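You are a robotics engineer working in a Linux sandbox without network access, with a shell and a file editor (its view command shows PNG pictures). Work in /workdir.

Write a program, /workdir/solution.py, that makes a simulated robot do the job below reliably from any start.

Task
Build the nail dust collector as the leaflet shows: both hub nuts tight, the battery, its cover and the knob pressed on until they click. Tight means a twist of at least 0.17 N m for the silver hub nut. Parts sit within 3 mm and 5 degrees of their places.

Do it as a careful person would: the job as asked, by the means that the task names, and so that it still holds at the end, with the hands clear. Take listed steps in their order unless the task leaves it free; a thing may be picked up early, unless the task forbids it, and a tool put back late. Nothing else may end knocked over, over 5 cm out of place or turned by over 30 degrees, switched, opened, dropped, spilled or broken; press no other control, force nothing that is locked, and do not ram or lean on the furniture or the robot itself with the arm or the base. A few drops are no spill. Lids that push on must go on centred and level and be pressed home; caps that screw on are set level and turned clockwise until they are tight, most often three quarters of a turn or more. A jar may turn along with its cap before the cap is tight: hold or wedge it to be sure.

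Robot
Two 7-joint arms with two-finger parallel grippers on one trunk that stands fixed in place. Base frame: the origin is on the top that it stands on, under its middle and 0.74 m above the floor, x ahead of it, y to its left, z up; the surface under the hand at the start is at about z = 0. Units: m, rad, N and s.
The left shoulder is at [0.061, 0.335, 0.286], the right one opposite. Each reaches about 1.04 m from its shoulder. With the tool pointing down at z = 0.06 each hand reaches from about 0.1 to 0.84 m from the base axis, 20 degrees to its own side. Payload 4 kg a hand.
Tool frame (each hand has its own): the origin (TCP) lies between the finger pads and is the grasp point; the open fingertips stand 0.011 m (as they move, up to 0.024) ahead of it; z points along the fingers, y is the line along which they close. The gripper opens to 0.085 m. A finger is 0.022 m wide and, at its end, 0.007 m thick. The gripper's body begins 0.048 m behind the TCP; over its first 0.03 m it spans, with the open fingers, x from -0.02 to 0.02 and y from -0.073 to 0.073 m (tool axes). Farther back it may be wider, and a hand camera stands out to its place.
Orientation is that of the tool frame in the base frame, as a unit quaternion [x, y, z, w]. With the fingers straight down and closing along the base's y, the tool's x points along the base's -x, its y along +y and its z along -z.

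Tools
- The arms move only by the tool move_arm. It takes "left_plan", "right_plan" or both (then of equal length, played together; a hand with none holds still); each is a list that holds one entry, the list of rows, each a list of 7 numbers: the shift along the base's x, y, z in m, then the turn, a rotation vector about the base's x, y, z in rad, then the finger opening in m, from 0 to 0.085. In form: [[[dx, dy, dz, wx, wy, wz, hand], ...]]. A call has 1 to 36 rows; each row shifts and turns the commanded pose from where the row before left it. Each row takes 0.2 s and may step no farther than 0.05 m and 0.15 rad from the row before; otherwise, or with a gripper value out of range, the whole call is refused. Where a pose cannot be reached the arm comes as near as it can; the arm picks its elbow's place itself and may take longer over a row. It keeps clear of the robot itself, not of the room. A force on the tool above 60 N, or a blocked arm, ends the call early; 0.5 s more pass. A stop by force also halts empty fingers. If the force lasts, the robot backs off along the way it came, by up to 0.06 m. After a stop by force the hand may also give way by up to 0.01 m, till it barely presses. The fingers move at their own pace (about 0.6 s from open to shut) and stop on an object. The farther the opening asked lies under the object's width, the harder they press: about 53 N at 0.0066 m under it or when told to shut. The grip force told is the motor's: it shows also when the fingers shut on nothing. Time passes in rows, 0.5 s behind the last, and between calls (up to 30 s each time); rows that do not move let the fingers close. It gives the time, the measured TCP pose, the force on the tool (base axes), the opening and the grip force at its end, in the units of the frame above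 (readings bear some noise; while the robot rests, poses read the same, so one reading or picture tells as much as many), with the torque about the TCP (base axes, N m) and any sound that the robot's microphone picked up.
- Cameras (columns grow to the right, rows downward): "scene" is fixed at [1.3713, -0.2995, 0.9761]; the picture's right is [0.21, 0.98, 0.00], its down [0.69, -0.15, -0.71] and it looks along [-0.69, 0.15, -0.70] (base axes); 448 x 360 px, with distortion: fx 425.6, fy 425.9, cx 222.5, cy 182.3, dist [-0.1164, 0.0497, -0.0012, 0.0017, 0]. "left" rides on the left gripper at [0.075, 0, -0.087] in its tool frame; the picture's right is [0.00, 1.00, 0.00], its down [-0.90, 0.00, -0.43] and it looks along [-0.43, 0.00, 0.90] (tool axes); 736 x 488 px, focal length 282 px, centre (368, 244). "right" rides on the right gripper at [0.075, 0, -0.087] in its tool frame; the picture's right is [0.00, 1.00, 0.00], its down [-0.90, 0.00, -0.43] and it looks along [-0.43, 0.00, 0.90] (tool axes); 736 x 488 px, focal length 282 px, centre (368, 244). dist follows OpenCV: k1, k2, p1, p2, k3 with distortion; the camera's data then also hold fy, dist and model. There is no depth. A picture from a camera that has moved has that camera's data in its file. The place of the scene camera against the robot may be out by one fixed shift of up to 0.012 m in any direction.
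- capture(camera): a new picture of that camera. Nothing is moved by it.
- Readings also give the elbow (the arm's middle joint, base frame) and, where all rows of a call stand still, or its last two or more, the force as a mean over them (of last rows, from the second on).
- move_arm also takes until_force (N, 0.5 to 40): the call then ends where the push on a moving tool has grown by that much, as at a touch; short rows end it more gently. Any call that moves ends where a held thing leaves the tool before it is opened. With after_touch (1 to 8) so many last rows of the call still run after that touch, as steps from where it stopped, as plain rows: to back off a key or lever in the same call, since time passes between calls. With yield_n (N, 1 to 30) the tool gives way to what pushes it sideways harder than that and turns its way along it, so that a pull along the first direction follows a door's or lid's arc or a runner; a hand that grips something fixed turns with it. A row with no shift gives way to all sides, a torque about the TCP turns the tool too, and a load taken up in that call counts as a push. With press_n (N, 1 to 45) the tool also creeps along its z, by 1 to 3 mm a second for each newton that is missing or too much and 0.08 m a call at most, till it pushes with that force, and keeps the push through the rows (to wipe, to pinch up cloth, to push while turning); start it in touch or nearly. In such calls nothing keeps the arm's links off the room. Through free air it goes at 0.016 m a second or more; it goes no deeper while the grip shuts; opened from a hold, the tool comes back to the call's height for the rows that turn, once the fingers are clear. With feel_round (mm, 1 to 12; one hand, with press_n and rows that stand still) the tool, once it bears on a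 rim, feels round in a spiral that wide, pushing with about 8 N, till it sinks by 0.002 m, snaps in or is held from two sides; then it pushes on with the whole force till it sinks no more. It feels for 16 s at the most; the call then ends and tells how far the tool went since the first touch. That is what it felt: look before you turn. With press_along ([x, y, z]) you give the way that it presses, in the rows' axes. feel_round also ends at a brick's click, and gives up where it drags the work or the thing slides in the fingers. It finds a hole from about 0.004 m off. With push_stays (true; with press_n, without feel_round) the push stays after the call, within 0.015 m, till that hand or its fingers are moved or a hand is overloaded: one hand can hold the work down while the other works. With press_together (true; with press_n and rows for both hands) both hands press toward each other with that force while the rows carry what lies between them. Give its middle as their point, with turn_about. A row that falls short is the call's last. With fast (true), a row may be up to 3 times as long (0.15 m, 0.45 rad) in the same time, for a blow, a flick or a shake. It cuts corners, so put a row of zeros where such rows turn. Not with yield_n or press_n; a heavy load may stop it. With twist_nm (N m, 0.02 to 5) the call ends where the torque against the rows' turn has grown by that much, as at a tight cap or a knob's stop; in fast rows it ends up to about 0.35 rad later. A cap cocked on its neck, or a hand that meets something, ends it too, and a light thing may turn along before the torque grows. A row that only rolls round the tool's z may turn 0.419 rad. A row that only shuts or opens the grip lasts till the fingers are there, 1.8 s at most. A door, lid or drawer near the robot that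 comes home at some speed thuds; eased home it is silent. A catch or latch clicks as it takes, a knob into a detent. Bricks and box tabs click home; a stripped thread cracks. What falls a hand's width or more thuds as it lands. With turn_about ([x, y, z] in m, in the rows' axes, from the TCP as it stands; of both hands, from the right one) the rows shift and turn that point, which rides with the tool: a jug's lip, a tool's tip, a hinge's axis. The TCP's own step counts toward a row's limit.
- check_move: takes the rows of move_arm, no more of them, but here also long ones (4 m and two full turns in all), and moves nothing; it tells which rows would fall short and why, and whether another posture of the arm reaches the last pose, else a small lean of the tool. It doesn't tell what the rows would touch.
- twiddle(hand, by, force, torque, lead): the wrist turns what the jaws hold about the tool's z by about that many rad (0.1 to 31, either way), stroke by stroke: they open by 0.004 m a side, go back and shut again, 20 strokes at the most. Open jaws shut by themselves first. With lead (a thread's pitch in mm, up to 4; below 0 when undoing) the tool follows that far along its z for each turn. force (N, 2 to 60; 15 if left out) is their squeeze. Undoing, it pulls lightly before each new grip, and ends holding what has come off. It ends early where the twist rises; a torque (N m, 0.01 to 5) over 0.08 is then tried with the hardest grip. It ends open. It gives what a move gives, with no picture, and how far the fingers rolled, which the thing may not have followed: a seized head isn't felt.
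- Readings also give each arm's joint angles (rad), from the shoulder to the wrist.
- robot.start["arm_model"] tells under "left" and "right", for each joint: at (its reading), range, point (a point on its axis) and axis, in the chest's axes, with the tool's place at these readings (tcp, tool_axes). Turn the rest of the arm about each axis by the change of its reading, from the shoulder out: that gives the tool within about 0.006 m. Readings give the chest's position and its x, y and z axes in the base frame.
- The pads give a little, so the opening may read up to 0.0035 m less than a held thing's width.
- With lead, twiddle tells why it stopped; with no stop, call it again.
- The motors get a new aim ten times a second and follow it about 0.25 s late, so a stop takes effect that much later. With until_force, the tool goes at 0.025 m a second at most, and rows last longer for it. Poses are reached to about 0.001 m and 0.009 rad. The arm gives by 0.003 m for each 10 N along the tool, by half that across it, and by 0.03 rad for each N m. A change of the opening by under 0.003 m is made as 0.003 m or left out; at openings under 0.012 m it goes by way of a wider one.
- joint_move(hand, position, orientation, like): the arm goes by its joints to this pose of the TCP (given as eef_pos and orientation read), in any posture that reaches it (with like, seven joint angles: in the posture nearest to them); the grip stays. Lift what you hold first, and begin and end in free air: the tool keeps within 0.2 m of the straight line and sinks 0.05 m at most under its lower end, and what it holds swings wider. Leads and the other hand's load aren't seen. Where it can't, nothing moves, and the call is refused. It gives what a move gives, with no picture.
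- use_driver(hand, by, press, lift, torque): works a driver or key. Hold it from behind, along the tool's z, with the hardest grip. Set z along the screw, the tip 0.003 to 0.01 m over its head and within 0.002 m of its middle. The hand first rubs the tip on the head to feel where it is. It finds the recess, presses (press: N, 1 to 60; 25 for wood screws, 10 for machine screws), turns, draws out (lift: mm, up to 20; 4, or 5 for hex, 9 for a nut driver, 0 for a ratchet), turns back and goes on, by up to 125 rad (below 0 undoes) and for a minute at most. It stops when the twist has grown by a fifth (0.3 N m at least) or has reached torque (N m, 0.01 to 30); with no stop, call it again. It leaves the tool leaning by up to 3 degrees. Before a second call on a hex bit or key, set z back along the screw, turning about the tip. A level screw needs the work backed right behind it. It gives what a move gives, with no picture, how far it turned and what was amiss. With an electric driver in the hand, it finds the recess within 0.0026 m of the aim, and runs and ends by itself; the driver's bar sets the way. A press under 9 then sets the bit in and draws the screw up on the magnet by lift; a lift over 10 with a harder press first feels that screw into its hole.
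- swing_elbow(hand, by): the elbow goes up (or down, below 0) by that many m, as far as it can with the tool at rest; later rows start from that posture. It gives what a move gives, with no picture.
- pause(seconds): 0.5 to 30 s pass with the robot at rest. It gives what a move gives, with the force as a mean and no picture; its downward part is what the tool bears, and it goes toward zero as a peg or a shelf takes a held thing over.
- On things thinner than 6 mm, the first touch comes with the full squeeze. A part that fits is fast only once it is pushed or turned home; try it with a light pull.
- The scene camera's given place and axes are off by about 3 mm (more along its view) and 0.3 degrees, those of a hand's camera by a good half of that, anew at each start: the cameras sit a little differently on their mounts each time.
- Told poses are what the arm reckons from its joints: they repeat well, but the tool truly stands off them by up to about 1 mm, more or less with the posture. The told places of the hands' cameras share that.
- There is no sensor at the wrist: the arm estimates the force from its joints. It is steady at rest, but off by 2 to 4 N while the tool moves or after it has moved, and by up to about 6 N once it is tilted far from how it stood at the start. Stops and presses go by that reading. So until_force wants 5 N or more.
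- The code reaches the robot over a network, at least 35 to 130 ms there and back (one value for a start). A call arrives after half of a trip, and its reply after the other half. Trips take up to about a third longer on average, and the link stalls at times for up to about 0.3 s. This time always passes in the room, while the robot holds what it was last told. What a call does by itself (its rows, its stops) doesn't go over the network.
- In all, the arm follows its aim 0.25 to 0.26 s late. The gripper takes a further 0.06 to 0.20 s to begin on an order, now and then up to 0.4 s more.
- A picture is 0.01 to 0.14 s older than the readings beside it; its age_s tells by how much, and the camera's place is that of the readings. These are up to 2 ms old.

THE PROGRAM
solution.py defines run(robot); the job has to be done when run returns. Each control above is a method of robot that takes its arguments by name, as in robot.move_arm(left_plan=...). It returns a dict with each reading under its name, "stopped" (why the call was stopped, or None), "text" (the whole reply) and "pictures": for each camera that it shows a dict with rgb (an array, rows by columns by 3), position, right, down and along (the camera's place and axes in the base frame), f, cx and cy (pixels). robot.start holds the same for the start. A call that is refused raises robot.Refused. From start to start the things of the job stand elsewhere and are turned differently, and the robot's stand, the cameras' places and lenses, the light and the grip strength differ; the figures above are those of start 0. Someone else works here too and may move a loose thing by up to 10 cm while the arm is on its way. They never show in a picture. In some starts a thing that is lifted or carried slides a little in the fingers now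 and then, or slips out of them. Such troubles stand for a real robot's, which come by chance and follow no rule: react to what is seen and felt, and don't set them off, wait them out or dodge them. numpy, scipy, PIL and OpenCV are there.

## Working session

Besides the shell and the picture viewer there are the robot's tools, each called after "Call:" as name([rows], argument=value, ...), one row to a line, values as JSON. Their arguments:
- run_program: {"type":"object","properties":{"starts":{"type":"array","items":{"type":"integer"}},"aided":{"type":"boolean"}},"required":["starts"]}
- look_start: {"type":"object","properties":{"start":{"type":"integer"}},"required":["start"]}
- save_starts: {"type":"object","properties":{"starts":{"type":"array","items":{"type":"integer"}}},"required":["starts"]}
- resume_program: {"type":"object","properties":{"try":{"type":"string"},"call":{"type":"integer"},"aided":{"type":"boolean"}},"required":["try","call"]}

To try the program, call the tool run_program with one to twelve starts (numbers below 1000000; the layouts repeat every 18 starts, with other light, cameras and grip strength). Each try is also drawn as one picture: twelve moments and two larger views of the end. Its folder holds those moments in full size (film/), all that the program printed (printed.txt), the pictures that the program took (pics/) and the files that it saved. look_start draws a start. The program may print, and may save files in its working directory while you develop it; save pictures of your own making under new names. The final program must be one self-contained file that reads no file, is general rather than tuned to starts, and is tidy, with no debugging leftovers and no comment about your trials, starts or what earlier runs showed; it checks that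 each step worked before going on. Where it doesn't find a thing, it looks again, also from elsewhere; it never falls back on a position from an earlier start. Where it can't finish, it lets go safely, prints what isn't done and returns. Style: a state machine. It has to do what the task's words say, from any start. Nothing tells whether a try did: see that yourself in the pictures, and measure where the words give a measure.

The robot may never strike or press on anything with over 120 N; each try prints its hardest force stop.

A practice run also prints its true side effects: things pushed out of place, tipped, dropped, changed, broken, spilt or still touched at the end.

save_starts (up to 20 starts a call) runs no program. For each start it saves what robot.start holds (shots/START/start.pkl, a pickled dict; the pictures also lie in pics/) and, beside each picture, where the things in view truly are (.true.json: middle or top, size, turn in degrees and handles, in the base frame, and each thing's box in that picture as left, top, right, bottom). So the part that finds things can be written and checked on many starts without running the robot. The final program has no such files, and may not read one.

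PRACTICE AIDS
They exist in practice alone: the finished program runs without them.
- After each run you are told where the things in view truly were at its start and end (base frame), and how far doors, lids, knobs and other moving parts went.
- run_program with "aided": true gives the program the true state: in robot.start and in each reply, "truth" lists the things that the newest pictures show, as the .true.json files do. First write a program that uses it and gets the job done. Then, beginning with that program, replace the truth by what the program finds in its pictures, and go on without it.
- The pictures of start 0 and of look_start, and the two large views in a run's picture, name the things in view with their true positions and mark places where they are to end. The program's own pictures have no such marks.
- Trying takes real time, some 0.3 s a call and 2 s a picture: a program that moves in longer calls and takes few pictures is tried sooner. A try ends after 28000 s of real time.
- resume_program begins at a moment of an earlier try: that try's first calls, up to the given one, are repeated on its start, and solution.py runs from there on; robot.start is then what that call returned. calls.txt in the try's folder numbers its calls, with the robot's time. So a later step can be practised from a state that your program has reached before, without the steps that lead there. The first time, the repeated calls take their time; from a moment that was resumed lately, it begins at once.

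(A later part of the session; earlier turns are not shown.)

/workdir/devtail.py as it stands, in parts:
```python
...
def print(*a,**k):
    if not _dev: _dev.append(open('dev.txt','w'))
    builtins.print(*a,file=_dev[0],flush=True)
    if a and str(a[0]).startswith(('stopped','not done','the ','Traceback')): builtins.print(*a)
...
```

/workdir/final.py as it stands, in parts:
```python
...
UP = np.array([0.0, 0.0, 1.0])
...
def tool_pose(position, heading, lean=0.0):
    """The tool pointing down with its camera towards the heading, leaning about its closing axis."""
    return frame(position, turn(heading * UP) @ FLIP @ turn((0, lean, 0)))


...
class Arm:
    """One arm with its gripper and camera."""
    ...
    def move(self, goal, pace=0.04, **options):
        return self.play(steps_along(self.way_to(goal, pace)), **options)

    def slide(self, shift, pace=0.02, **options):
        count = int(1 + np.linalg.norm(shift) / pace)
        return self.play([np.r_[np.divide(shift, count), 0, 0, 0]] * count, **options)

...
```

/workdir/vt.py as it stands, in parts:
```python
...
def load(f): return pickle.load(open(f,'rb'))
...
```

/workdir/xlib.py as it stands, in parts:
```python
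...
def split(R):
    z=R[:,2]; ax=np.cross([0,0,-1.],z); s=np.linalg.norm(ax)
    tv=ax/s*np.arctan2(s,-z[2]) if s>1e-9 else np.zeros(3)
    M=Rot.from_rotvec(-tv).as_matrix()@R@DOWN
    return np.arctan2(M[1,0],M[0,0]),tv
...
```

```bash
cd /workdir && ls runs/035_start76 && sed -n '128,145p;583,612p' runs/035_start76/calls.txt | cut -c1-200
```

```text
calls.txt
film
film.png
pics
printed.txt
solution.py
128 237.0 s move_arm
129 238.1 s pause
130 238.2 s capture
131 242.8 s move_arm
132 243.8 s pause
133 244.0 s capture
134 248.0 s move_arm
135 249.8 s move_arm
136 250.9 s pause
137 251.0 s capture
138 252.7 s move_arm
139 254.7 s move_arm
140 255.8 s pause
141 256.0 s capture
142 259.0 s move_arm
143 260.1 s pause
144 260.2 s capture
145 266.1 s move_arm
583 1264.9 s move_arm
584 1266.3 s move_arm
585 1268.1 s move_arm
586 1269.2 s pause
587 1269.3 s capture
588 1270.6 s move_arm
589 1273.8 s move_arm
590 1275.0 s move_arm
591 1276.5 s move_arm
592 1277.6 s pause
593 1277.7 s capture
594 1283.6 s move_arm
595 1284.7 s pause
596 1284.8 s capture
597 1287.6 s move_arm
598 1289.8 s move_arm
599 1291.0 s pause
600 1291.1 s capture
601 1295.0 s move_arm
602 1297.5 s move_arm
603 1298.9 s move_arm
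604 1300.1 s move_arm
605 1301.8 s move_arm
606 1303.0 s pause
607 1303.1 s capture
608 1305.0 s move_arm
609 1307.6 s move_arm
610 1308.7 s pause
611 1308.8 s capture
612 1310.1 s move_arm
```

```bash
cd /workdir && cp solution.py solution_final_035.py && cat > solution.py <<'E'
def run(robot):
    r = robot.pause(seconds=0.5)
    for k in ("right_eef_pos", "right_orientation", "right_joint angles", "right_elbow", "right_force", "left_eef_pos", "left_elbow"):
        print(k, r[k])
    c = robot.capture(camera="scene")
    for t in c.get("truth", []) or []:
        if "leaflet" in str(t.get("name")):
            print(t)
E
```

```text
(no output)
```

Call:
resume_program(try="035_start76", call=137, aided=true)

```text
start 76: the program ran to its end; ended at 252 s after 2 calls; force stops 0; side effects: none; picture: runs/036_start76/film.png
truly, at the start (base frame, m): dust collector base middle [0.487, -0.107, 0.029], turned 135.0 degrees; fan motor middle [0.481, 0.149, 0.037], turned 141.0 degrees; fan impeller middle [0.421, 0.067, 0.018], turned 135.0 degrees; pleated dust filter middle [0.336, -0.018, 0.021], turned 135.0 degrees; fan motor middle [0.389, 0.245, 0.037], turned 163.0 degrees; fan impeller middle [0.33, 0.176, 0.018], turned 130.0 degrees; pleated dust filter middle [0.259, 0.059, 0.021], turned 135.0 degrees; fan shroud middle [0.61, -0.301, 0.046], turned 135.0 degrees; steel grille middle [0.761, -0.147, 0.018], turned 135.0 degrees; wrist rest middle [0.687, -0.221, 0.048], turned 135.0 degrees; silver hub nut middle [0.633, -0.06, 0.014], turned 135.0 degrees; silver hub nut middle [0.59, -0.018, 0.014], turned 135.0 degrees; orange battery pack middle [0.661, -0.01, 0.02], turned 135.0 degrees; battery cover middle [0.58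, 0.071, 0.015], turned 135.0 degrees; speed knob middle [0.536, 0.034, 0.016], turned 135.0 degrees; dust collector leaflet middle [0.282, -0.253, 0.133], turned 128.0 degrees
truly, at the end (base frame, m): dust collector base middle [0.487, -0.107, 0.029], turned 135.0 degrees; fan motor middle [0.515, -0.142, 0.049], turned 135.0 degrees; fan impeller middle [0.421, 0.067, 0.018], turned 135.0 degrees; pleated dust filter middle [0.336, -0.018, 0.021], turned 135.0 degrees; fan motor middle [0.389, 0.245, 0.037], turned 163.0 degrees; fan impeller middle [0.33, 0.176, 0.018], turned 130.0 degrees; pleated dust filter middle [0.26, 0.059, 0.021], turned 135.0 degrees; fan shroud middle [0.61, -0.301, 0.046], turned 135.0 degrees; steel grille middle [0.761, -0.147, 0.018], turned 135.0 degrees; wrist rest middle [0.687, -0.221, 0.048], turned 135.0 degrees; silver hub nut middle [0.633, -0.06, 0.014], turned 135.0 degrees; silver hub nut middle [0.59, -0.018, 0.014], turned 135.0 degrees; orange battery pack middle [0.661, -0.01, 0.02], turned 135.0 degrees; battery cover middle [0.58, 0.071, 0.015], turned 135.0 degrees; speed knob middle [0.536, 0.034, 0.016], turned 135.0 degrees; scrap tray middle [0.17, 0.134, 0.012], turned 135.0 degrees
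right_eef_pos [0.3887, 0.2453, 0.1028]
right_orientation [0.805, 0.593, 0.0, -0.002]
right_joint angles [0.972, 1.044, -0.22, 0.822, 0.194, 1.288, 0.133]
right_elbow [0.269, -0.033, 0.498]
right_force [1.6, -0.5, -1.9]
left_eef_pos [0.3301, 0.4996, 0.4001]
left_elbow [0.0608, 0.339, 0.707]
```

View /workdir/runs/036_start76/film.png

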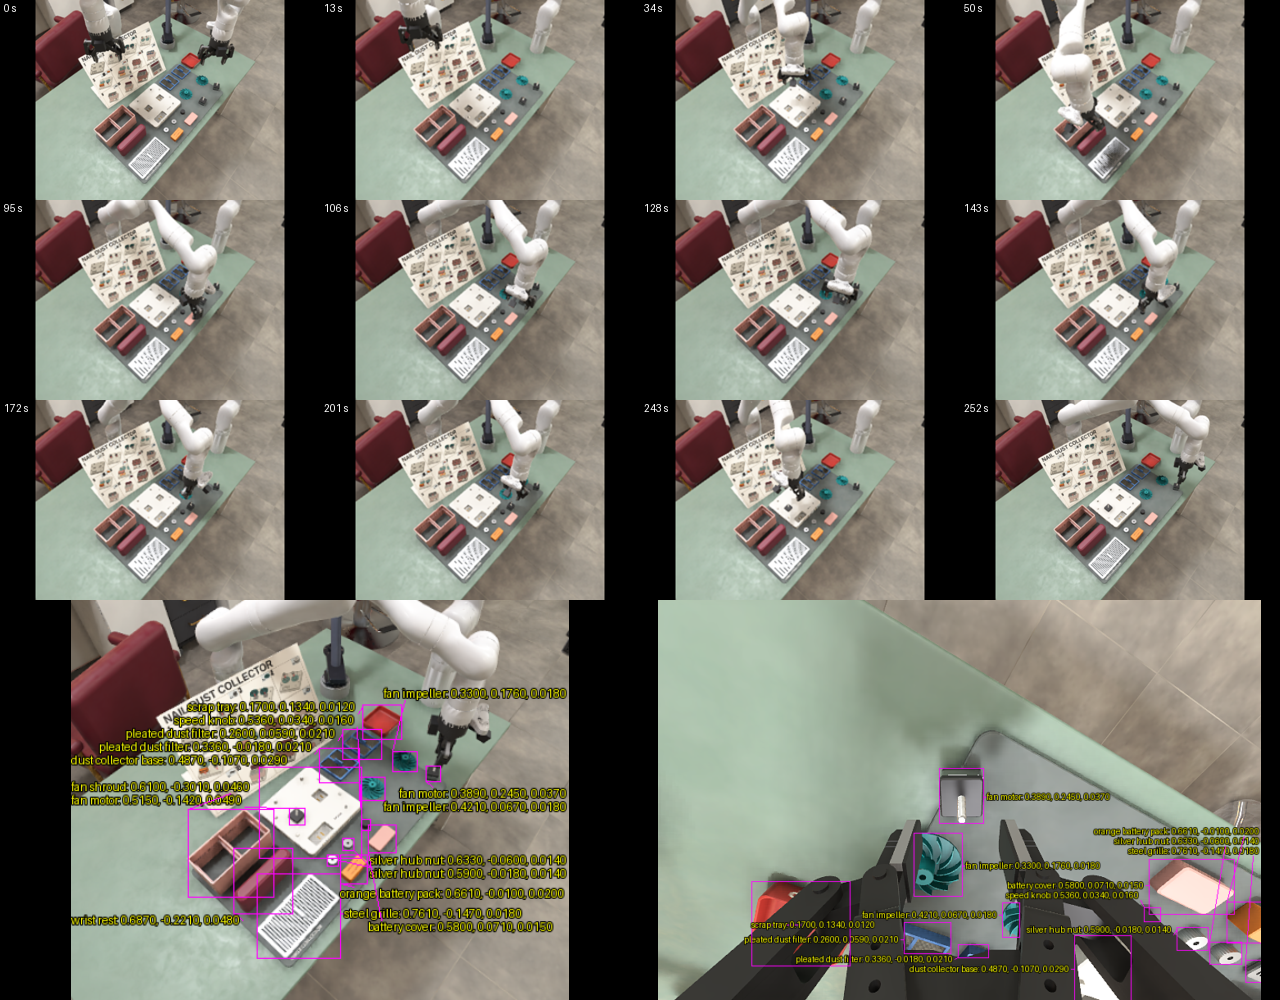

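```bash
cd /workdir && cp solution_final_035.py solution.py && cat >> solution.py <<'E'


def run(robot):
    r = robot.pause(seconds=0.5)
    for k in ("right_eef_pos", "right_joint angles", "right_elbow", "right_force"):
        print(k, r[k])
    arm = Arm(robot, "right")
    arm.opening = arm.width
    arm.slide((0.30 - arm.tool[2, 3]) * UP)
    arm.move(tool_pose((0.45, -0.17, 0.36), 0.6))
    c = robot.capture(camera="right")
    for t in c.get("truth", []) or []:
        if "leaflet" in str(t):
            print(t)
E
```

```text
(no output)
```

Call:
resume_program(try="035_start76", call=137, aided=true)

```text
start 76: the program ran to its end; ended at 259 s after 4 calls; force stops 0; side effects: none; picture: runs/037_start76/film.png
truly, at the start (base frame, m): dust collector base middle [0.487, -0.107, 0.029], turned 135.0 degrees; fan motor middle [0.481, 0.149, 0.037], turned 141.0 degrees; fan impeller middle [0.421, 0.067, 0.018], turned 135.0 degrees; pleated dust filter middle [0.336, -0.018, 0.021], turned 135.0 degrees; fan motor middle [0.389, 0.245, 0.037], turned 163.0 degrees; fan impeller middle [0.33, 0.176, 0.018], turned 130.0 degrees; pleated dust filter middle [0.259, 0.059, 0.021], turned 135.0 degrees; fan shroud middle [0.61, -0.301, 0.046], turned 135.0 degrees; steel grille middle [0.761, -0.147, 0.018], turned 135.0 degrees; wrist rest middle [0.687, -0.221, 0.048], turned 135.0 degrees; silver hub nut middle [0.633, -0.06, 0.014], turned 135.0 degrees; silver hub nut middle [0.59, -0.018, 0.014], turned 135.0 degrees; orange battery pack middle [0.661, -0.01, 0.02], turned 135.0 degrees; battery cover middle [0.58, 0.071, 0.015], turned 135.0 degrees; speed knob middle [0.536, 0.034, 0.016], turned 135.0 degrees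; dust collector leaflet middle [0.282, -0.253, 0.133], turned 128.0 degrees
truly, at the end (base frame, m): dust collector base middle [0.487, -0.107, 0.029], turned 135.0 degrees; fan motor middle [0.515, -0.142, 0.049], turned 135.0 degrees; fan impeller middle [0.421, 0.067, 0.018], turned 135.0 degrees; pleated dust filter middle [0.336, -0.018, 0.021], turned 135.0 degrees; fan motor middle [0.389, 0.245, 0.037], turned 163.0 degrees; fan impeller middle [0.33, 0.176, 0.018], turned 130.0 degrees; pleated dust filter middle [0.26, 0.059, 0.021], turned 135.0 degrees; fan shroud middle [0.61, -0.301, 0.046], turned 135.0 degrees; steel grille middle [0.761, -0.147, 0.018], turned 135.0 degrees; wrist rest middle [0.687, -0.221, 0.048], turned 135.0 degrees; silver hub nut middle [0.633, -0.06, 0.014], turned 135.0 degrees; silver hub nut middle [0.59, -0.018, 0.014], turned 135.0 degrees; orange battery pack middle [0.661, -0.01, 0.02], turned 135.0 degrees; battery cover middle [0.58, 0.071, 0.015], turned 135.0 degrees; speed knob middle [0.536, 0.034, 0.016], turned 135.0 degrees; dust collector leaflet middle [0.282, -0.253, 0.133], turned 128.0 degrees
right_eef_pos [0.3889, 0.2454, 0.103]
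right_joint angles [0.972, 1.044, -0.22, 0.822, 0.194, 1.288, 0.133]
right_elbow [0.2692, -0.033, 0.498]
right_force [1.6, -0.5, -1.9]
{'name': 'dust collector leaflet', 'centre': [0.282, -0.253, 0.133], 'size': [0.42, 0.193, 0.265], 'yaw': 128.0, 'tilt': 0, 'foot_top_z': [0.0, 0.265]}
```

Call:
resume_program(try="035_start76", call=141, aided=true)

```text
start 76: the program ran to its end; ended at 261 s after 4 calls; force stops 0; side effects: none; picture: runs/038_start76/film.png
truly, at the start (base frame, m): dust collector base middle [0.487, -0.107, 0.029], turned 135.0 degrees; fan motor middle [0.481, 0.149, 0.037], turned 141.0 degrees; fan impeller middle [0.421, 0.067, 0.018], turned 135.0 degrees; pleated dust filter middle [0.336, -0.018, 0.021], turned 135.0 degrees; fan motor middle [0.389, 0.245, 0.037], turned 163.0 degrees; fan impeller middle [0.33, 0.176, 0.018], turned 130.0 degrees; pleated dust filter middle [0.259, 0.059, 0.021], turned 135.0 degrees; fan shroud middle [0.61, -0.301, 0.046], turned 135.0 degrees; steel grille middle [0.761, -0.147, 0.018], turned 135.0 degrees; wrist rest middle [0.687, -0.221, 0.048], turned 135.0 degrees; silver hub nut middle [0.633, -0.06, 0.014], turned 135.0 degrees; silver hub nut middle [0.59, -0.018, 0.014], turned 135.0 degrees; orange battery pack middle [0.661, -0.01, 0.02], turned 135.0 degrees; battery cover middle [0.58, 0.071, 0.015], turned 135.0 degrees; speed knob middle [0.536, 0.034, 0.016], turned 135.0 degrees; dust collector leaflet middle [0.282, -0.253, 0.133], turned 128.0 degrees
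truly, at the end (base frame, m): dust collector base middle [0.487, -0.107, 0.029], turned 135.0 degrees; fan motor middle [0.515, -0.142, 0.049], turned 135.0 degrees; fan impeller middle [0.421, 0.067, 0.018], turned 135.0 degrees; pleated dust filter middle [0.336, -0.018, 0.021], turned 135.0 degrees; fan motor middle [0.389, 0.245, 0.037], turned 163.0 degrees; fan impeller middle [0.33, 0.176, 0.018], turned 130.0 degrees; pleated dust filter middle [0.26, 0.059, 0.021], turned 135.0 degrees; fan shroud middle [0.61, -0.301, 0.046], turned 135.0 degrees; steel grille middle [0.761, -0.147, 0.018], turned 135.0 degrees; wrist rest middle [0.687, -0.221, 0.048], turned 135.0 degrees; silver hub nut middle [0.633, -0.06, 0.014], turned 135.0 degrees; silver hub nut middle [0.59, -0.018, 0.014], turned 135.0 degrees; orange battery pack middle [0.661, -0.01, 0.02], turned 135.0 degrees; battery cover middle [0.58, 0.071, 0.015], turned 135.0 degrees; speed knob middle [0.536, 0.034, 0.016], turned 135.0 degrees; dust collector leaflet middle [0.282, -0.253, 0.133], turned 128.0 degrees
right_eef_pos [0.5798, 0.0632, 0.1955]
right_joint angles [0.559, 0.949, -0.271, 0.731, 0.218, 1.477, 0.719]
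right_elbow [0.352, -0.154, 0.532]
right_force [0.8, -1.7, -1.7]
{'name': 'dust collector leaflet', 'centre': [0.282, -0.253, 0.133], 'size': [0.42, 0.193, 0.265], 'yaw': 128.0, 'tilt': 0, 'foot_top_z': [0.0, 0.265]}
```

Call:
resume_program(try="035_start76", call=587, aided=true)

```text
start 76: the program ran to its end; ended at 1272 s after 4 calls; force stops 0; side effects: none; picture: runs/039_start76/film.png
truly, at the start (base frame, m): dust collector base middle [0.487, -0.107, 0.029], turned 135.0 degrees; fan motor middle [0.481, 0.149, 0.037], turned 141.0 degrees; fan impeller middle [0.421, 0.067, 0.018], turned 135.0 degrees; pleated dust filter middle [0.336, -0.018, 0.021], turned 135.0 degrees; fan motor middle [0.389, 0.245, 0.037], turned 163.0 degrees; fan impeller middle [0.33, 0.176, 0.018], turned 130.0 degrees; pleated dust filter middle [0.259, 0.059, 0.021], turned 135.0 degrees; fan shroud middle [0.61, -0.301, 0.046], turned 135.0 degrees; steel grille middle [0.761, -0.147, 0.018], turned 135.0 degrees; wrist rest middle [0.687, -0.221, 0.048], turned 135.0 degrees; silver hub nut middle [0.633, -0.06, 0.014], turned 135.0 degrees; silver hub nut middle [0.59, -0.018, 0.014], turned 135.0 degrees; orange battery pack middle [0.661, -0.01, 0.02], turned 135.0 degrees; battery cover middle [0.58, 0.071, 0.015], turned 135.0 degrees; speed knob middle [0.536, 0.034, 0.016], turned 135.0 degrees; dust collector leaflet middle [0.282, -0.253, 0.133], turned 128.0 degrees
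truly, at the end (base frame, m): dust collector base middle [0.487, -0.107, 0.029], turned 135.0 degrees; fan motor middle [0.515, -0.143, 0.049], turned 135.0 degrees; fan impeller middle [0.515, -0.142, 0.056], turned 130.0 degrees; pleated dust filter middle [0.336, -0.018, 0.021], turned 135.0 degrees; fan motor middle [0.452, -0.08, 0.049], turned 136.0 degrees; fan impeller middle [0.452, -0.08, 0.056], turned 129.0 degrees; pleated dust filter middle [0.26, 0.059, 0.021], turned 135.0 degrees; fan shroud middle [0.61, -0.301, 0.046], turned 135.0 degrees; steel grille middle [0.761, -0.147, 0.018], turned 135.0 degrees; wrist rest middle [0.687, -0.221, 0.048], turned 135.0 degrees; silver hub nut middle [0.452, -0.08, 0.072], turned 123.0 degrees; silver hub nut middle [0.515, -0.143, 0.072], turned 121.0 degrees; orange battery pack middle [0.566, -0.085, 0.032], turned 136.0 degrees; battery cover middle [0.544, -0.128, 0.053], turned 110.0 degrees; speed knob middle [0.495, -0.014, 0.042], turned 135.0 degrees; dust collector leaflet middle [0.271, -0.218, 0.133], turned 127.0 degrees
right_eef_pos [0.5739, -0.3562, 0.1671]
right_joint angles [-0.164, 0.621, -0.194, 1.47, 0.14, 1.063, 0.75]
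right_elbow [0.299, -0.375, 0.629]
right_force [2.0, -0.2, -0.6]
{'name': 'dust collector leaflet', 'centre': [0.271, -0.218, 0.133], 'size': [0.42, 0.193, 0.265], 'yaw': 127.0, 'tilt': 0, 'foot_top_z': [0.0, 0.265]}
```

```bash
cd /workdir && awk '$2>1150 && $2<1272' runs/035_start76/calls.txt | tr '\n' ';'; echo; ls runs/035_start76/pics | tail -5; python - <<'E'
import json,glob,numpy as np
fs=sorted(glob.glob('/workdir/runs/035_start76/pics/*_right.json'))
print(len(fs)); print(json.load(open(fs[10])))
E
sed -n 1120,1345p solution_final_035.py
```

```text
508 1152.7 s move_arm;509 1153.8 s pause;510 1153.9 s capture;511 1155.0 s move_arm;512 1158.1 s move_arm;513 1159.5 s move_arm;514 1160.6 s pause;515 1160.7 s capture;516 1162.9 s move_arm;517 1164.1 s move_arm;518 1164.9 s move_arm;519 1166.7 s move_arm;520 1167.8 s pause;521 1167.9 s capture;522 1171.8 s move_arm;523 1172.9 s pause;524 1173.0 s capture;525 1180.1 s move_arm;526 1181.0 s move_arm;527 1182.1 s pause;528 1182.2 s capture;529 1183.0 s move_arm;530 1186.4 s move_arm;531 1187.4 s move_arm;532 1188.5 s pause;533 1188.7 s capture;534 1189.5 s move_arm;535 1192.1 s move_arm;536 1193.1 s move_arm;537 1194.3 s pause;538 1194.5 s capture;539 1199.0 s move_arm;540 1202.0 s move_arm;541 1204.7 s move_arm;542 1205.8 s pause;543 1205.9 s capture;544 1207.0 s move_arm;545 1211.0 s move_arm;546 1212.2 s move_arm;547 1213.5 s move_arm;548 1214.7 s move_arm;549 1215.8 s pause;550 1215.9 s capture;551 1218.2 s move_arm;552 1219.3 s pause;553 1219.5 s capture;554 1222.7 s move_arm;555 1225.3 s move_arm;556 1226.6 s move_arm;557 1227.9 s move_arm;558 1229.2 s move_arm;559 1230.5 s move_arm;560 1231.6 s pause;561 1231.7 s capture;562 1234.5 s move_arm;563 1235.7 s pause;564 1235.8 s capture;565 1240.4 s move_arm;566 1241.5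 s pause;567 1241.6 s capture;568 1243.4 s move_arm;569 1246.0 s move_arm;570 1249.5 s move_arm;571 1251.0 s move_arm;572 1252.4 s move_arm;573 1253.6 s move_arm;574 1254.8 s move_arm;575 1256.0 s move_arm;576 1257.2 s move_arm;577 1258.5 s move_arm;578 1259.5 s move_arm;579 1260.5 s move_arm;580 1261.3 s move_arm;581 1262.1 s move_arm;582 1263.9 s move_arm;583 1264.9 s move_arm;584 1266.3 s move_arm;585 1268.1 s move_arm;586 1269.2 s pause;587 1269.3 s capture;588 1270.6 s move_arm;
765_right.png
769_right.json
769_right.png
774_right.json
774_right.png
131
{'position': [0.3548, 0.1629, 0.2921], 'right': [0.9852, 0.1713, 0.0042], 'down': [0.1529, -0.8902, 0.4292], 'along': [0.0772, -0.4222, -0.9032], 'f': 281.8, 'cx': 368.0, 'cy': 244.0, 'age_s': 0.038}

class Stuck(Exception):
    """The job can't go on."""


class Job:
    """A state machine: each state is a method that returns the next one.

    Things are pairs of a shape and its pose. A held part's pose is kept in the tool's frame.
    """

    def __init__(self, robot):
        self.robot = robot
        self.arms = [Arm(robot, side) for side in ("left", "right")]
        self.first_views = [arm.view_of(robot.start) for arm in self.arms]
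        self.arm = self.board = self.base = self.part = self.grasp = self.held = self.bias = self.last_seen = None
        self.assembly, self.loose = BASE, []
        self.done, self.visits = 0, Counter()

    def run(self, state):
        while state:
            self.visits[state.__name__] += 1
            try:
                if self.visits[state.__name__] > VISITS:
                    raise Stuck(f"too many tries to {state.__name__.replace('_', ' ')}")
                state = state()
            except (Stuck, self.robot.Refused) as trouble:
                return self.give_up(trouble)

    @property
    def step(self):
        return STEPS[self.done]

    def things(self, but=None):
        return [(self.assembly, self.base)] + [thing for thing in self.loose if thing is not but]

    def planner(self, but=None):
        return Planner(self.arm, self.step.shape, self.board, self.things(but))

    def forget(self, part):
        self.loose = [thing for thing in self.loose if thing is not part]
        self.last_seen = part[1][:3, 3]

    # ------------------------------------------------------------ getting about

    def travel(self, goal):
        """Take the empty hand to a pose, passing over everything."""
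        arm = self.arm
        height = max(apply(pose, shape.hull)[:, 2].max() for shape, pose in self.things()) + 0.045
        if arm.tool[2, 3] < height - 2 * MM:
            arm.move(at_height(arm.tool, height), 0.015)
        if arm.move(at_height(goal, max(height, goal[2, 3]))) and goal[2, 3] < height:
            arm.lower(goal, 8)

    def haul(self, goal):
        """Take the held part to above a pose of the tool; tells whether it is still held."""
        way = self.planner().way(self.held, goal)
        self.arm.play(steps_along(self.arm.way_to(way[0], 0.015) + way[1:]))
        return self.is_holding()

    def has_room(self, tool):
        points = apply(tool, gripper_points(OPEN))
        return headroom(points, self.things()) > 0.015 and spares_leaflet(points, self.board)

    def look_at(self, point, distance, rolls, gaze=GAZE):
        """Views of a point from a distance, or from farther off where things stand in the way."""
        views = []
        for roll in rolls:
            for goal in (self.arm.vantage(point, distance + more, roll, gaze) for more in np.arange(5) * 0.03):
                if goal is not None and self.has_room(goal):
                    self.travel(goal)
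                    views.append(self.arm.look())
                    break
        return views

    def look_round(self, point):
        return self.look_at(point, 0.22, (2.3, 1.15, 0, -1.15, -2.3), OBLIQUE)

    def rise(self, arm):
        """Lift a hand over everything on the table, drawing it in where the arm is stretched."""
        arm.slide(max(0.0, 0.25 - arm.tool[2, 3]) * UP)
        outward = (arm.tool[:3, 3] - arm.shoulder) * (1, 1, 0)
        outward *= np.clip(np.linalg.norm(outward), 0.3, 0.5) / np.linalg.norm(outward)
        arm.move(frame(arm.shoulder * (1, 1, 0) + outward + SAFE_HEIGHT * UP, arm.tool[:3, :3]))

    # ------------------------------------------------------------ finding the base and the parts

    def sweep(self):
        yield self.first_views
        for arm in self.arms:
            self.rise(arm)
        for reach, side in ((0.45, 0.15), (0.6, 0.3), (0.3, 0.35)):
            for arm in self.arms:
                arm.take_posture(arm.upright((reach, -side * arm.sense, SAFE_HEIGHT)))
            yield [arm.look() for arm in self.arms]

    def find_base(self):
        for views in self.sweep():
            found = [entry for view in views for entry in detect([view], BASE, BOARD_TOP, 0.45)]
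            rating, self.base = max(found, key=lambda entry: entry[0], default=(0, None))
            if rating > LIKELY:
                return self.take_position
        raise Stuck("the base is nowhere to be seen")

    def take_position(self):
        """The arm nearer to the base does the work; the other one keeps out of its way."""
        self.first_views = []
        self.arm, idle = sorted(self.arms, key=lambda arm: np.linalg.norm(self.base[:3, 3] - arm.shoulder))
        for arm in (idle, self.arm):
            self.rise(arm)
        idle.take_posture(idle.upright((0.33, -0.5 * idle.sense, SAFE_HEIGHT)))
        self.arm.take_posture(self.arm.upright(self.base[:3, 3] * (1, 1, 0) + 0.33 * UP))
        return self.calibrate

    def calibrate(self):
        """Look at the base from all round, which gives both its pose and the camera's place on the hand."""
        views = [self.arm.look()]
        found = detect(views, BASE, BOARD_TOP, 0.2)
        if not found:
            return self.find_base
        self.base = self.board = found[0][1]
        for distance, roll in ((0.22, 1.7), (0.16, 0.6), (0.22, -0.6), (0.16, -1.7)):
            views += self.look_at(apply(self.base, BASE.top * UP), distance, [roll])
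        turns = [fit(views, BASE, self.base @ level(0, 0, 0, k * np.pi / 2), reach=10) for k in range(4)]
        self.base, _ = fit(views, BASE, max(turns, key=lambda entry: entry[1])[0], reach=10,
                           mount_slack=[0.4 * MM] * 3 + [0.04 * DEG] * 3)
        ratings = confirm(views, BASE, self.base, ())
        if len(ratings) < 3 or min(ratings) < LIKELY or np.mean(ratings) < SURE:
            return self.find_base
        self.arm.mount, self.board = views[0].mount, self.base
        return self.survey

    def track_base(self, view, load):
        """Follow the base, which may creep or be moved; tells whether it was seen."""
        pose, support = fit([view], self.assembly, self.base, others=self.loose + [load], reach=4)
        if support < SURE:
            support, pose = next(iter(detect([view], self.assembly, BOARD_TOP, 0.2)), (0, None))
        if support >= SURE:
            self.base = pose
        return support >= SURE

    def missing(self):
        return Counter(step.shape for step in STEPS[self.done:]) - Counter(shape for shape, _ in self.loose)

    def recheck(self, views):
        """Drop the parts that the views show to be gone from their places; tells whether all are there."""
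        gone = [part for part in self.loose if max(confirm(views, *part, self.things(but=part)), default=1) < 0.4]
        for part in gone:
            self.forget(part)
        return not gone

    def is_wanted(self, shape, pose):
        """The leaflet stands behind the board, and its drawings look much like the parts."""
        behind = (inverse(self.board) @ pose)[1, 3] > 0.115 + 0.5 * shape.radius
        known = tilt_of(pose) < 3 * DEG and overlaps(shape, pose, self.things())
        return shape in self.missing() and can_rest(shape, pose, self.things()) and not (behind or known)

    def take_stock(self, views):
        """Add the missing parts that the views show, the large ones first since they hide the small.

        What isn't plain to see gets a close look, and so do strays, which may have come to rest anywhere.
        """
        strays, doubts = len(self.missing()) < 4, []
        for shape in sorted(self.missing(), key=lambda shape: -shape.radius * shape.top):
            found = [entry for floor in (FLOORS if strays else [BOARD_TOP])
                     for entry in detect(views, shape, floor, 0.2, self.things())]
            for rating, pose in sorted(found, key=lambda entry: -entry[0]):
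                if rating > PLAIN and not strays and self.is_wanted(shape, pose):
                    self.loose.append((shape, pose))
                else:
                    doubts.append((rating, shape, pose))
        examined = []
        for _, shape, pose in sorted(doubts, key=lambda entry: -entry[0]):
            again = any(shape is other and gap_between(pose, place) < 10 * MM for other, place in examined)
            if self.is_wanted(shape, pose) and not again and len(examined) < 5:
                examined.append((shape, pose))
                close = self.look_at(apply(pose, shape.height * UP), 0.2, (1.3, 0, -1.3))
                rating, pose = pin_down(close, shape, pose, self.things())
                if rating > LIKELY and self.is_wanted(shape, pose):
                    self.loose.append((shape, pose))

    def scan(self, points):
        roll = 0.5 + 0.3 * (self.visits["survey"] % 3)
        views = [view for point in points for view in self.look_at(point, 0.29, (roll, -roll))]
        self.recheck(views)
        self.take_stock(views)

    def hunt(self, points):
        """A part that stands nowhere may have tumbled, or have come to rest on top of something."""
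        for point in points:
            views = self.look_round(point + 0.04 * UP) if self.missing() else []
            for shape in self.missing():
                rating, pose = detect_tumbled(views, shape, point, 0.12, self.things())
                if rating > LIKELY and self.is_wanted(shape, pose):
                    self.loose.append((shape, pose))

    def survey(self):
        """Look for the missing parts: where one was last seen, then round the base, then farther out."""
        self.arm.opening = OPEN
        near, far = apply(self.board, ROUND_THE_BASE), apply(self.board, FARTHER_OUT)
        searches = [(self.scan, near), (self.scan, far), (self.hunt, [self.board[:3, 3], *near])]
        if self.last_seen is not None:
            searches[:0] = [(search, [self.last_seen * (1, 1, 0)]) for search in (self.scan, self.hunt)]
        for search, points in searches:
            search(points)
            if not self.missing():
                break
        return self.approach

    # ------------------------------------------------------------ fetching a part

    def plan(self, part):
        """The cost and the grasp for taking a part to its seat or, failing that, to a free place."""
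        planner, pose = self.planner(but=part), part[1]
        cost, grasp = planner.grasp(pose, [self.step.place(self.base, pose, self.step.stop)], False)
        if grasp is None or has_tumbled(pose):
            return planner.grasp(pose, planner.free_places(), True)
        return cost, grasp

    def hover(self, pose):
        return pose @ self.grasp.tool @ frame(-0.06 * UP)

    def approach(self):
        """Hover over the next part and see exactly where it lies. One that has strayed onto the base goes first."""
        arm, shape = self.arm, self.step.shape
        parts = [part for part in self.loose if part[0] is shape]
```

```bash
cd /workdir && python - <<'E'
import json,glob,numpy as np
calls={int(l.split()[0]):l.split()[1] for l in open('runs/035_start76/calls.txt') if l.split()[0].isdigit()}
for f in sorted(glob.glob('/workdir/runs/035_start76/pics/*_right.json')):
    n=int(f.split('/')[-1][:3])
    if 500<=n<=640:
        j=json.load(open(f)); print(n,calls.get(n),j['position'],np.round(j['along'],2))
E
```

```text
526 1181.0 [0.6346, 0.1221, 0.1738] [-0.3 -0.3 -0.9]
531 1187.4 [0.6335, 0.1234, 0.1141] [-0.3  -0.31 -0.9 ]
537 1194.3 [0.6118, 0.0179, 0.2831] [-0.12 -0.42 -0.9 ]
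540 1202.0 [0.6557, -0.0687, 0.2832] [-0.41  0.13 -0.9 ]
544 1207.0 [0.5833, 0.0339, 0.2163] [ 0.11 -0.42 -0.9 ]
549 1215.8 [0.6365, 0.0118, 0.2155] [-0.37 -0.22 -0.9 ]
554 1222.7 [0.6293, -0.0452, 0.2162] [-0.32  0.3  -0.9 ]
559 1230.5 [0.6489, 0.0414, 0.1746] [-0.3 -0.3 -0.9]
565 1240.4 [0.648, 0.0415, 0.1143] [-0.31 -0.31 -0.9 ]
571 1251.0 [0.5777, -0.0041, 0.2841] [-0.01 -0.43 -0.9 ]
574 1254.8 [0.6297, -0.112, 0.2843] [-0.35  0.25 -0.9 ]
578 1259.5 [0.5881, 0.0046, 0.2171] [ 0.1  -0.42 -0.9 ]
583 1264.9 [0.639, -0.0192, 0.2156] [-0.38 -0.21 -0.9 ]
588 1270.6 [0.6301, -0.0751, 0.2166] [-0.3   0.31 -0.9 ]
593 1277.7 [0.6506, 0.0121, 0.1739] [-0.3  -0.31 -0.9 ]
600 1291.1 [0.6509, 0.0115, 0.1146] [-0.3  -0.31 -0.9 ]
603 1298.9 [0.6183, -0.0321, 0.1649] [-0.3  -0.31 -0.9 ]
612 1310.1 [0.6091, -0.0672, 0.2323] [-0.4  -0.18 -0.9 ]
615 1315.8 [0.5583, -0.0419, 0.2334] [ 0.08 -0.42 -0.9 ]
618 1323.4 [0.5957, -0.1206, 0.2328] [-0.29  0.33 -0.9 ]
638 1353.3 [0.6641, -0.2498, 0.2272] [-0.3 -0.3 -0.9]
```

Call:
resume_program(try="035_start76", call=553, aided=true)

```text
start 76: the program ran to its end; ended at 911 s after 4 calls; force stops 0; side effects: none; picture: runs/040_start76/film.png
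truly, at the start (base frame, m): dust collector base middle [0.487, -0.107, 0.029], turned 135.0 degrees; fan motor middle [0.481, 0.149, 0.037], turned 141.0 degrees; fan impeller middle [0.421, 0.067, 0.018], turned 135.0 degrees; pleated dust filter middle [0.336, -0.018, 0.021], turned 135.0 degrees; fan motor middle [0.389, 0.245, 0.037], turned 163.0 degrees; fan impeller middle [0.33, 0.176, 0.018], turned 130.0 degrees; pleated dust filter middle [0.259, 0.059, 0.021], turned 135.0 degrees; fan shroud middle [0.61, -0.301, 0.046], turned 135.0 degrees; steel grille middle [0.761, -0.147, 0.018], turned 135.0 degrees; wrist rest middle [0.687, -0.221, 0.048], turned 135.0 degrees; silver hub nut middle [0.633, -0.06, 0.014], turned 135.0 degrees; silver hub nut middle [0.59, -0.018, 0.014], turned 135.0 degrees; orange battery pack middle [0.661, -0.01, 0.02], turned 135.0 degrees; battery cover middle [0.58, 0.071, 0.015], turned 135.0 degrees; speed knob middle [0.536, 0.034, 0.016], turned 135.0 degrees; dust collector leaflet middle [0.282, -0.253, 0.133], turned 128.0 degrees
truly, at the end (base frame, m): dust collector base middle [0.514, -0.115, 0.029], turned 141.0 degrees; fan motor middle [0.549, -0.145, 0.053], turned 140.0 degrees; fan impeller middle [0.55, -0.144, 0.06], turned 132.0 degrees; pleated dust filter middle [0.336, -0.018, 0.021], turned 135.0 degrees; fan motor middle [0.477, -0.091, 0.049], turned 141.0 degrees; fan impeller middle [0.478, -0.092, 0.056], turned 135.0 degrees; pleated dust filter middle [0.26, 0.059, 0.021], turned 135.0 degrees; fan shroud middle [0.611, -0.302, 0.046], turned 135.0 degrees; steel grille middle [0.761, -0.147, 0.018], turned 135.0 degrees; wrist rest middle [0.687, -0.221, 0.048], turned 135.0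 degrees; silver hub nut middle [0.633, -0.06, 0.014], turned 135.0 degrees; silver hub nut middle [0.552, -0.143, 0.081], turned 91.0 degrees; orange battery pack middle [0.661, -0.01, 0.02], turned 135.0 degrees; battery cover middle [0.58, 0.071, 0.015], turned 135.0 degrees; speed knob middle [0.536, 0.034, 0.016], turned 135.0 degrees; dust collector board middle [0.53, -0.063, 0.004], turned 135.0 degrees
right_eef_pos [0.2185, -0.2863, 0.1855]
right_joint angles [-0.864, 0.852, -2.262, 2.508, 0.761, 1.365, 2.539]
right_elbow [0.252, -0.579, 0.5671]
right_force [3.4, 2.9, 6.1]
```

```bash
cd /workdir && cp solution_final_035.py solution.py && md5sum solution.py && python - <<'E'
import json,glob,numpy as np
caps=[(int(l.split()[0]),float(l.split()[1])) for l in open('runs/035_start76/calls.txt') if l.split()[0].isdigit() and 'capture' in l]
fs=sorted(glob.glob('/workdir/runs/035_start76/pics/*.json'))
print(len(caps),len(fs),[f.split('/')[-1] for f in fs[:8]])
fs=[f for f in fs if not f.split('/')[-1].startswith('000')]
print(len(fs))
for (n,t),f in zip(caps,fs):
    if 1130<t<1330:
        j=json.load(open(f)); print(n,t,f.split('/')[-1],j['position'],np.round(j['along'],2))
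E
ls runs/035_start76/film runs/039_start76/film; head -3 runs/035_start76/calls.txt; tail -3 runs/035_start76/calls.txt; tail -6 runs/040_start76/calls.txt;  tail -6 runs/039_start76/calls.txt
```

```text
d2b51d76ae91ecc506fc489e8b330a14  solution.py
130 133 ['000_left.json', '000_right.json', '000_scene.json', '011_right.json', '015_right.json', '018_right.json', '022_right.json', '025_right.json']
130
495 1130.3 544_right.json [0.5833, 0.0339, 0.2163] [ 0.11 -0.42 -0.9 ]
500 1136.1 549_right.json [0.6365, 0.0118, 0.2155] [-0.37 -0.22 -0.9 ]
505 1141.9 554_right.json [0.6293, -0.0452, 0.2162] [-0.32  0.3  -0.9 ]
510 1153.9 559_right.json [0.6489, 0.0414, 0.1746] [-0.3 -0.3 -0.9]
515 1160.7 565_right.json [0.648, 0.0415, 0.1143] [-0.31 -0.31 -0.9 ]
521 1167.9 571_right.json [0.5777, -0.0041, 0.2841] [-0.01 -0.43 -0.9 ]
524 1173.0 574_right.json [0.6297, -0.112, 0.2843] [-0.35  0.25 -0.9 ]
528 1182.2 578_right.json [0.5881, 0.0046, 0.2171] [ 0.1  -0.42 -0.9 ]
533 1188.7 583_right.json [0.639, -0.0192, 0.2156] [-0.38 -0.21 -0.9 ]
538 1194.5 588_right.json [0.6301, -0.0751, 0.2166] [-0.3   0.31 -0.9 ]
543 1205.9 593_right.json [0.6506, 0.0121, 0.1739] [-0.3  -0.31 -0.9 ]
550 1215.9 600_right.json [0.6509, 0.0115, 0.1146] [-0.3  -0.31 -0.9 ]
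553 1219.5 603_right.json [0.6183, -0.0321, 0.1649] [-0.3  -0.31 -0.9 ]
561 1231.7 612_right.json [0.6091, -0.0672, 0.2323] [-0.4  -0.18 -0.9 ]
564 1235.8 615_right.json [0.5583, -0.0419, 0.2334] [ 0.08 -0.42 -0.9 ]
567 1241.6 618_right.json [0.5957, -0.1206, 0.2328] [-0.29  0.33 -0.9 ]
587 1269.3 638_right.json [0.6641, -0.2498, 0.2272] [-0.3 -0.3 -0.9]
593 1277.7 644_right.json [0.6637, -0.2491, 0.1695] [-0.31 -0.3  -0.9 ]
596 1284.8 647_right.json [0.5369, -0.0605, 0.2541] [-0.31 -0.3  -0.9 ]
600 1291.1 652_right.json [0.5384, -0.0589, 0.2163] [-0.3 -0.3 -0.9]
607 1303.1 659_right.json [0.5235, -0.0927, 0.2959] [-0.38 -0.19 -0.91]
611 1308.8 663_right.json [0.3896, 0.0331, 0.1943] [-0.3  -0.31 -0.9 ]
616 1315.9 668_right.json [0.3895, 0.0343, 0.1337] [-0.3  -0.31 -0.9 ]
619 1323.5 671_right.json [0.5676, -0.09, 0.2498] [-0.3  -0.31 -0.9 ]
runs/035_start76/film:
00_0s.png
01_44s.png
02_106s.png
03_153s.png
04_228s.png
05_317s.png
06_393s.png
07_580s.png
08_943s.png
09_1161s.png
10_1359s.png
11_1521s.png

runs/039_start76/film:
00_251s.png
01_281s.png
02_332s.png
03_372s.png
04_416s.png
05_493s.png
06_580s.png
07_745s.png
08_879s.png
09_993s.png
10_1160s.png
11_1272s.png
1 1.9 s move_arm
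2 3.3 s move_arm
3 4.1 s move_arm
733 1517.1 s move_arm
734 1518.8 s move_arm
735 1520.9 s move_arm
552 901.5 s pause
553 901.6 s capture
554 902.7 s pause
555 904.5 s move_arm
556 910.7 s move_arm
557 910.9 s capture
586 1266.3 s pause
587 1266.4 s capture
588 1267.6 s pause
589 1269.6 s move_arm
590 1271.5 s move_arm
591 1271.6 s capture
```

```bash
cd /workdir && python - <<'E'
import cv2,glob,numpy as np
for run in ('035','039'):
    fs=sorted(glob.glob(f'runs/{run}_start76/film/*.png'))
    ref=cv2.imread(sorted(glob.glob('runs/035_start76/film/*.png'))[1],0)
    print(run,ref.shape)
    orb=cv2.SIFT_create(contrastThreshold=0.02)
    mask=np.zeros_like(ref); cv2.fillPoly(mask,[np.int32([[80,110],[205,45],[240,120],[135,200]])],255)
    k0,d0=orb.detectAndCompute(ref,mask)
    for f in fs:
        im=cv2.imread(f,0); k,d=orb.detectAndCompute(im,None)
        m=[a for a,b in cv2.BFMatcher().knnMatch(d0,d,k=2) if a.distance<0.7*b.distance]
        v=np.array([np.subtract(k[a.trainIdx].pt,k0[a.queryIdx].pt) for a in m])
        print(f.split('/')[-1],len(m),np.median(v,0).round(2) if len(m) else None)
E
```

```text
035 (400, 640)
00_0s.png 6 [118.58  52.69]
01_44s.png 36 [0. 0.]
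02_106s.png 19 [-0.01 -0.02]
03_153s.png 18 [-0.01 -0.03]
04_228s.png 19 [-0.   -0.03]
05_317s.png 8 [ 7.52 -0.31]
06_393s.png 9 [-0.01  0.03]
07_580s.png 11 [ 0.18 -0.36]
08_943s.png 13 [14.61 -0.02]
09_1161s.png 10 [ 0.06 -0.03]
10_1359s.png 12 [ 7.35 -0.07]
11_1521s.png 5 [15.03  1.14]
039 (400, 640)
00_251s.png 4 [ 0.28 -0.38]
01_281s.png 17 [-0.02 -0.04]
02_332s.png 10 [-0.04  0.02]
03_372s.png 10 [0.1  0.03]
04_416s.png 12 [7.42 0.01]
05_493s.png 11 [ 0.18 -0.05]
06_580s.png 12 [ 7.39 -0.05]
07_745s.png 11 [ 0.17 -0.08]
08_879s.png 13 [14.61 -0.02]
09_993s.png 14 [14.72  0.02]
10_1160s.png 12 [ 7.4  -0.03]
11_1272s.png 3 [14.79 -4.51]
```

```bash
cd /workdir && python - <<'E'
import cv2,glob,numpy as np
ims=[]
for run in ('035','039'):
    for f in sorted(glob.glob(f'runs/{run}_start76/film/*.png')):
        im=cv2.imread(f)[20:260,150:410].copy()
        for y in range(0,240,40): im[y,::4]=(255,0,0)
        for x in range(0,260,40): im[::4,x]=(255,0,0)
        cv2.putText(im,run+' '+f.split('_')[-1][:-4],(4,232),0,0.55,(0,0,255),2); ims.append(im)
cv2.imwrite('v/a.png',np.vstack([np.hstack(ims[i:i+6]) for i in range(0,24,6)]))
E
```

```text
(no output)
```

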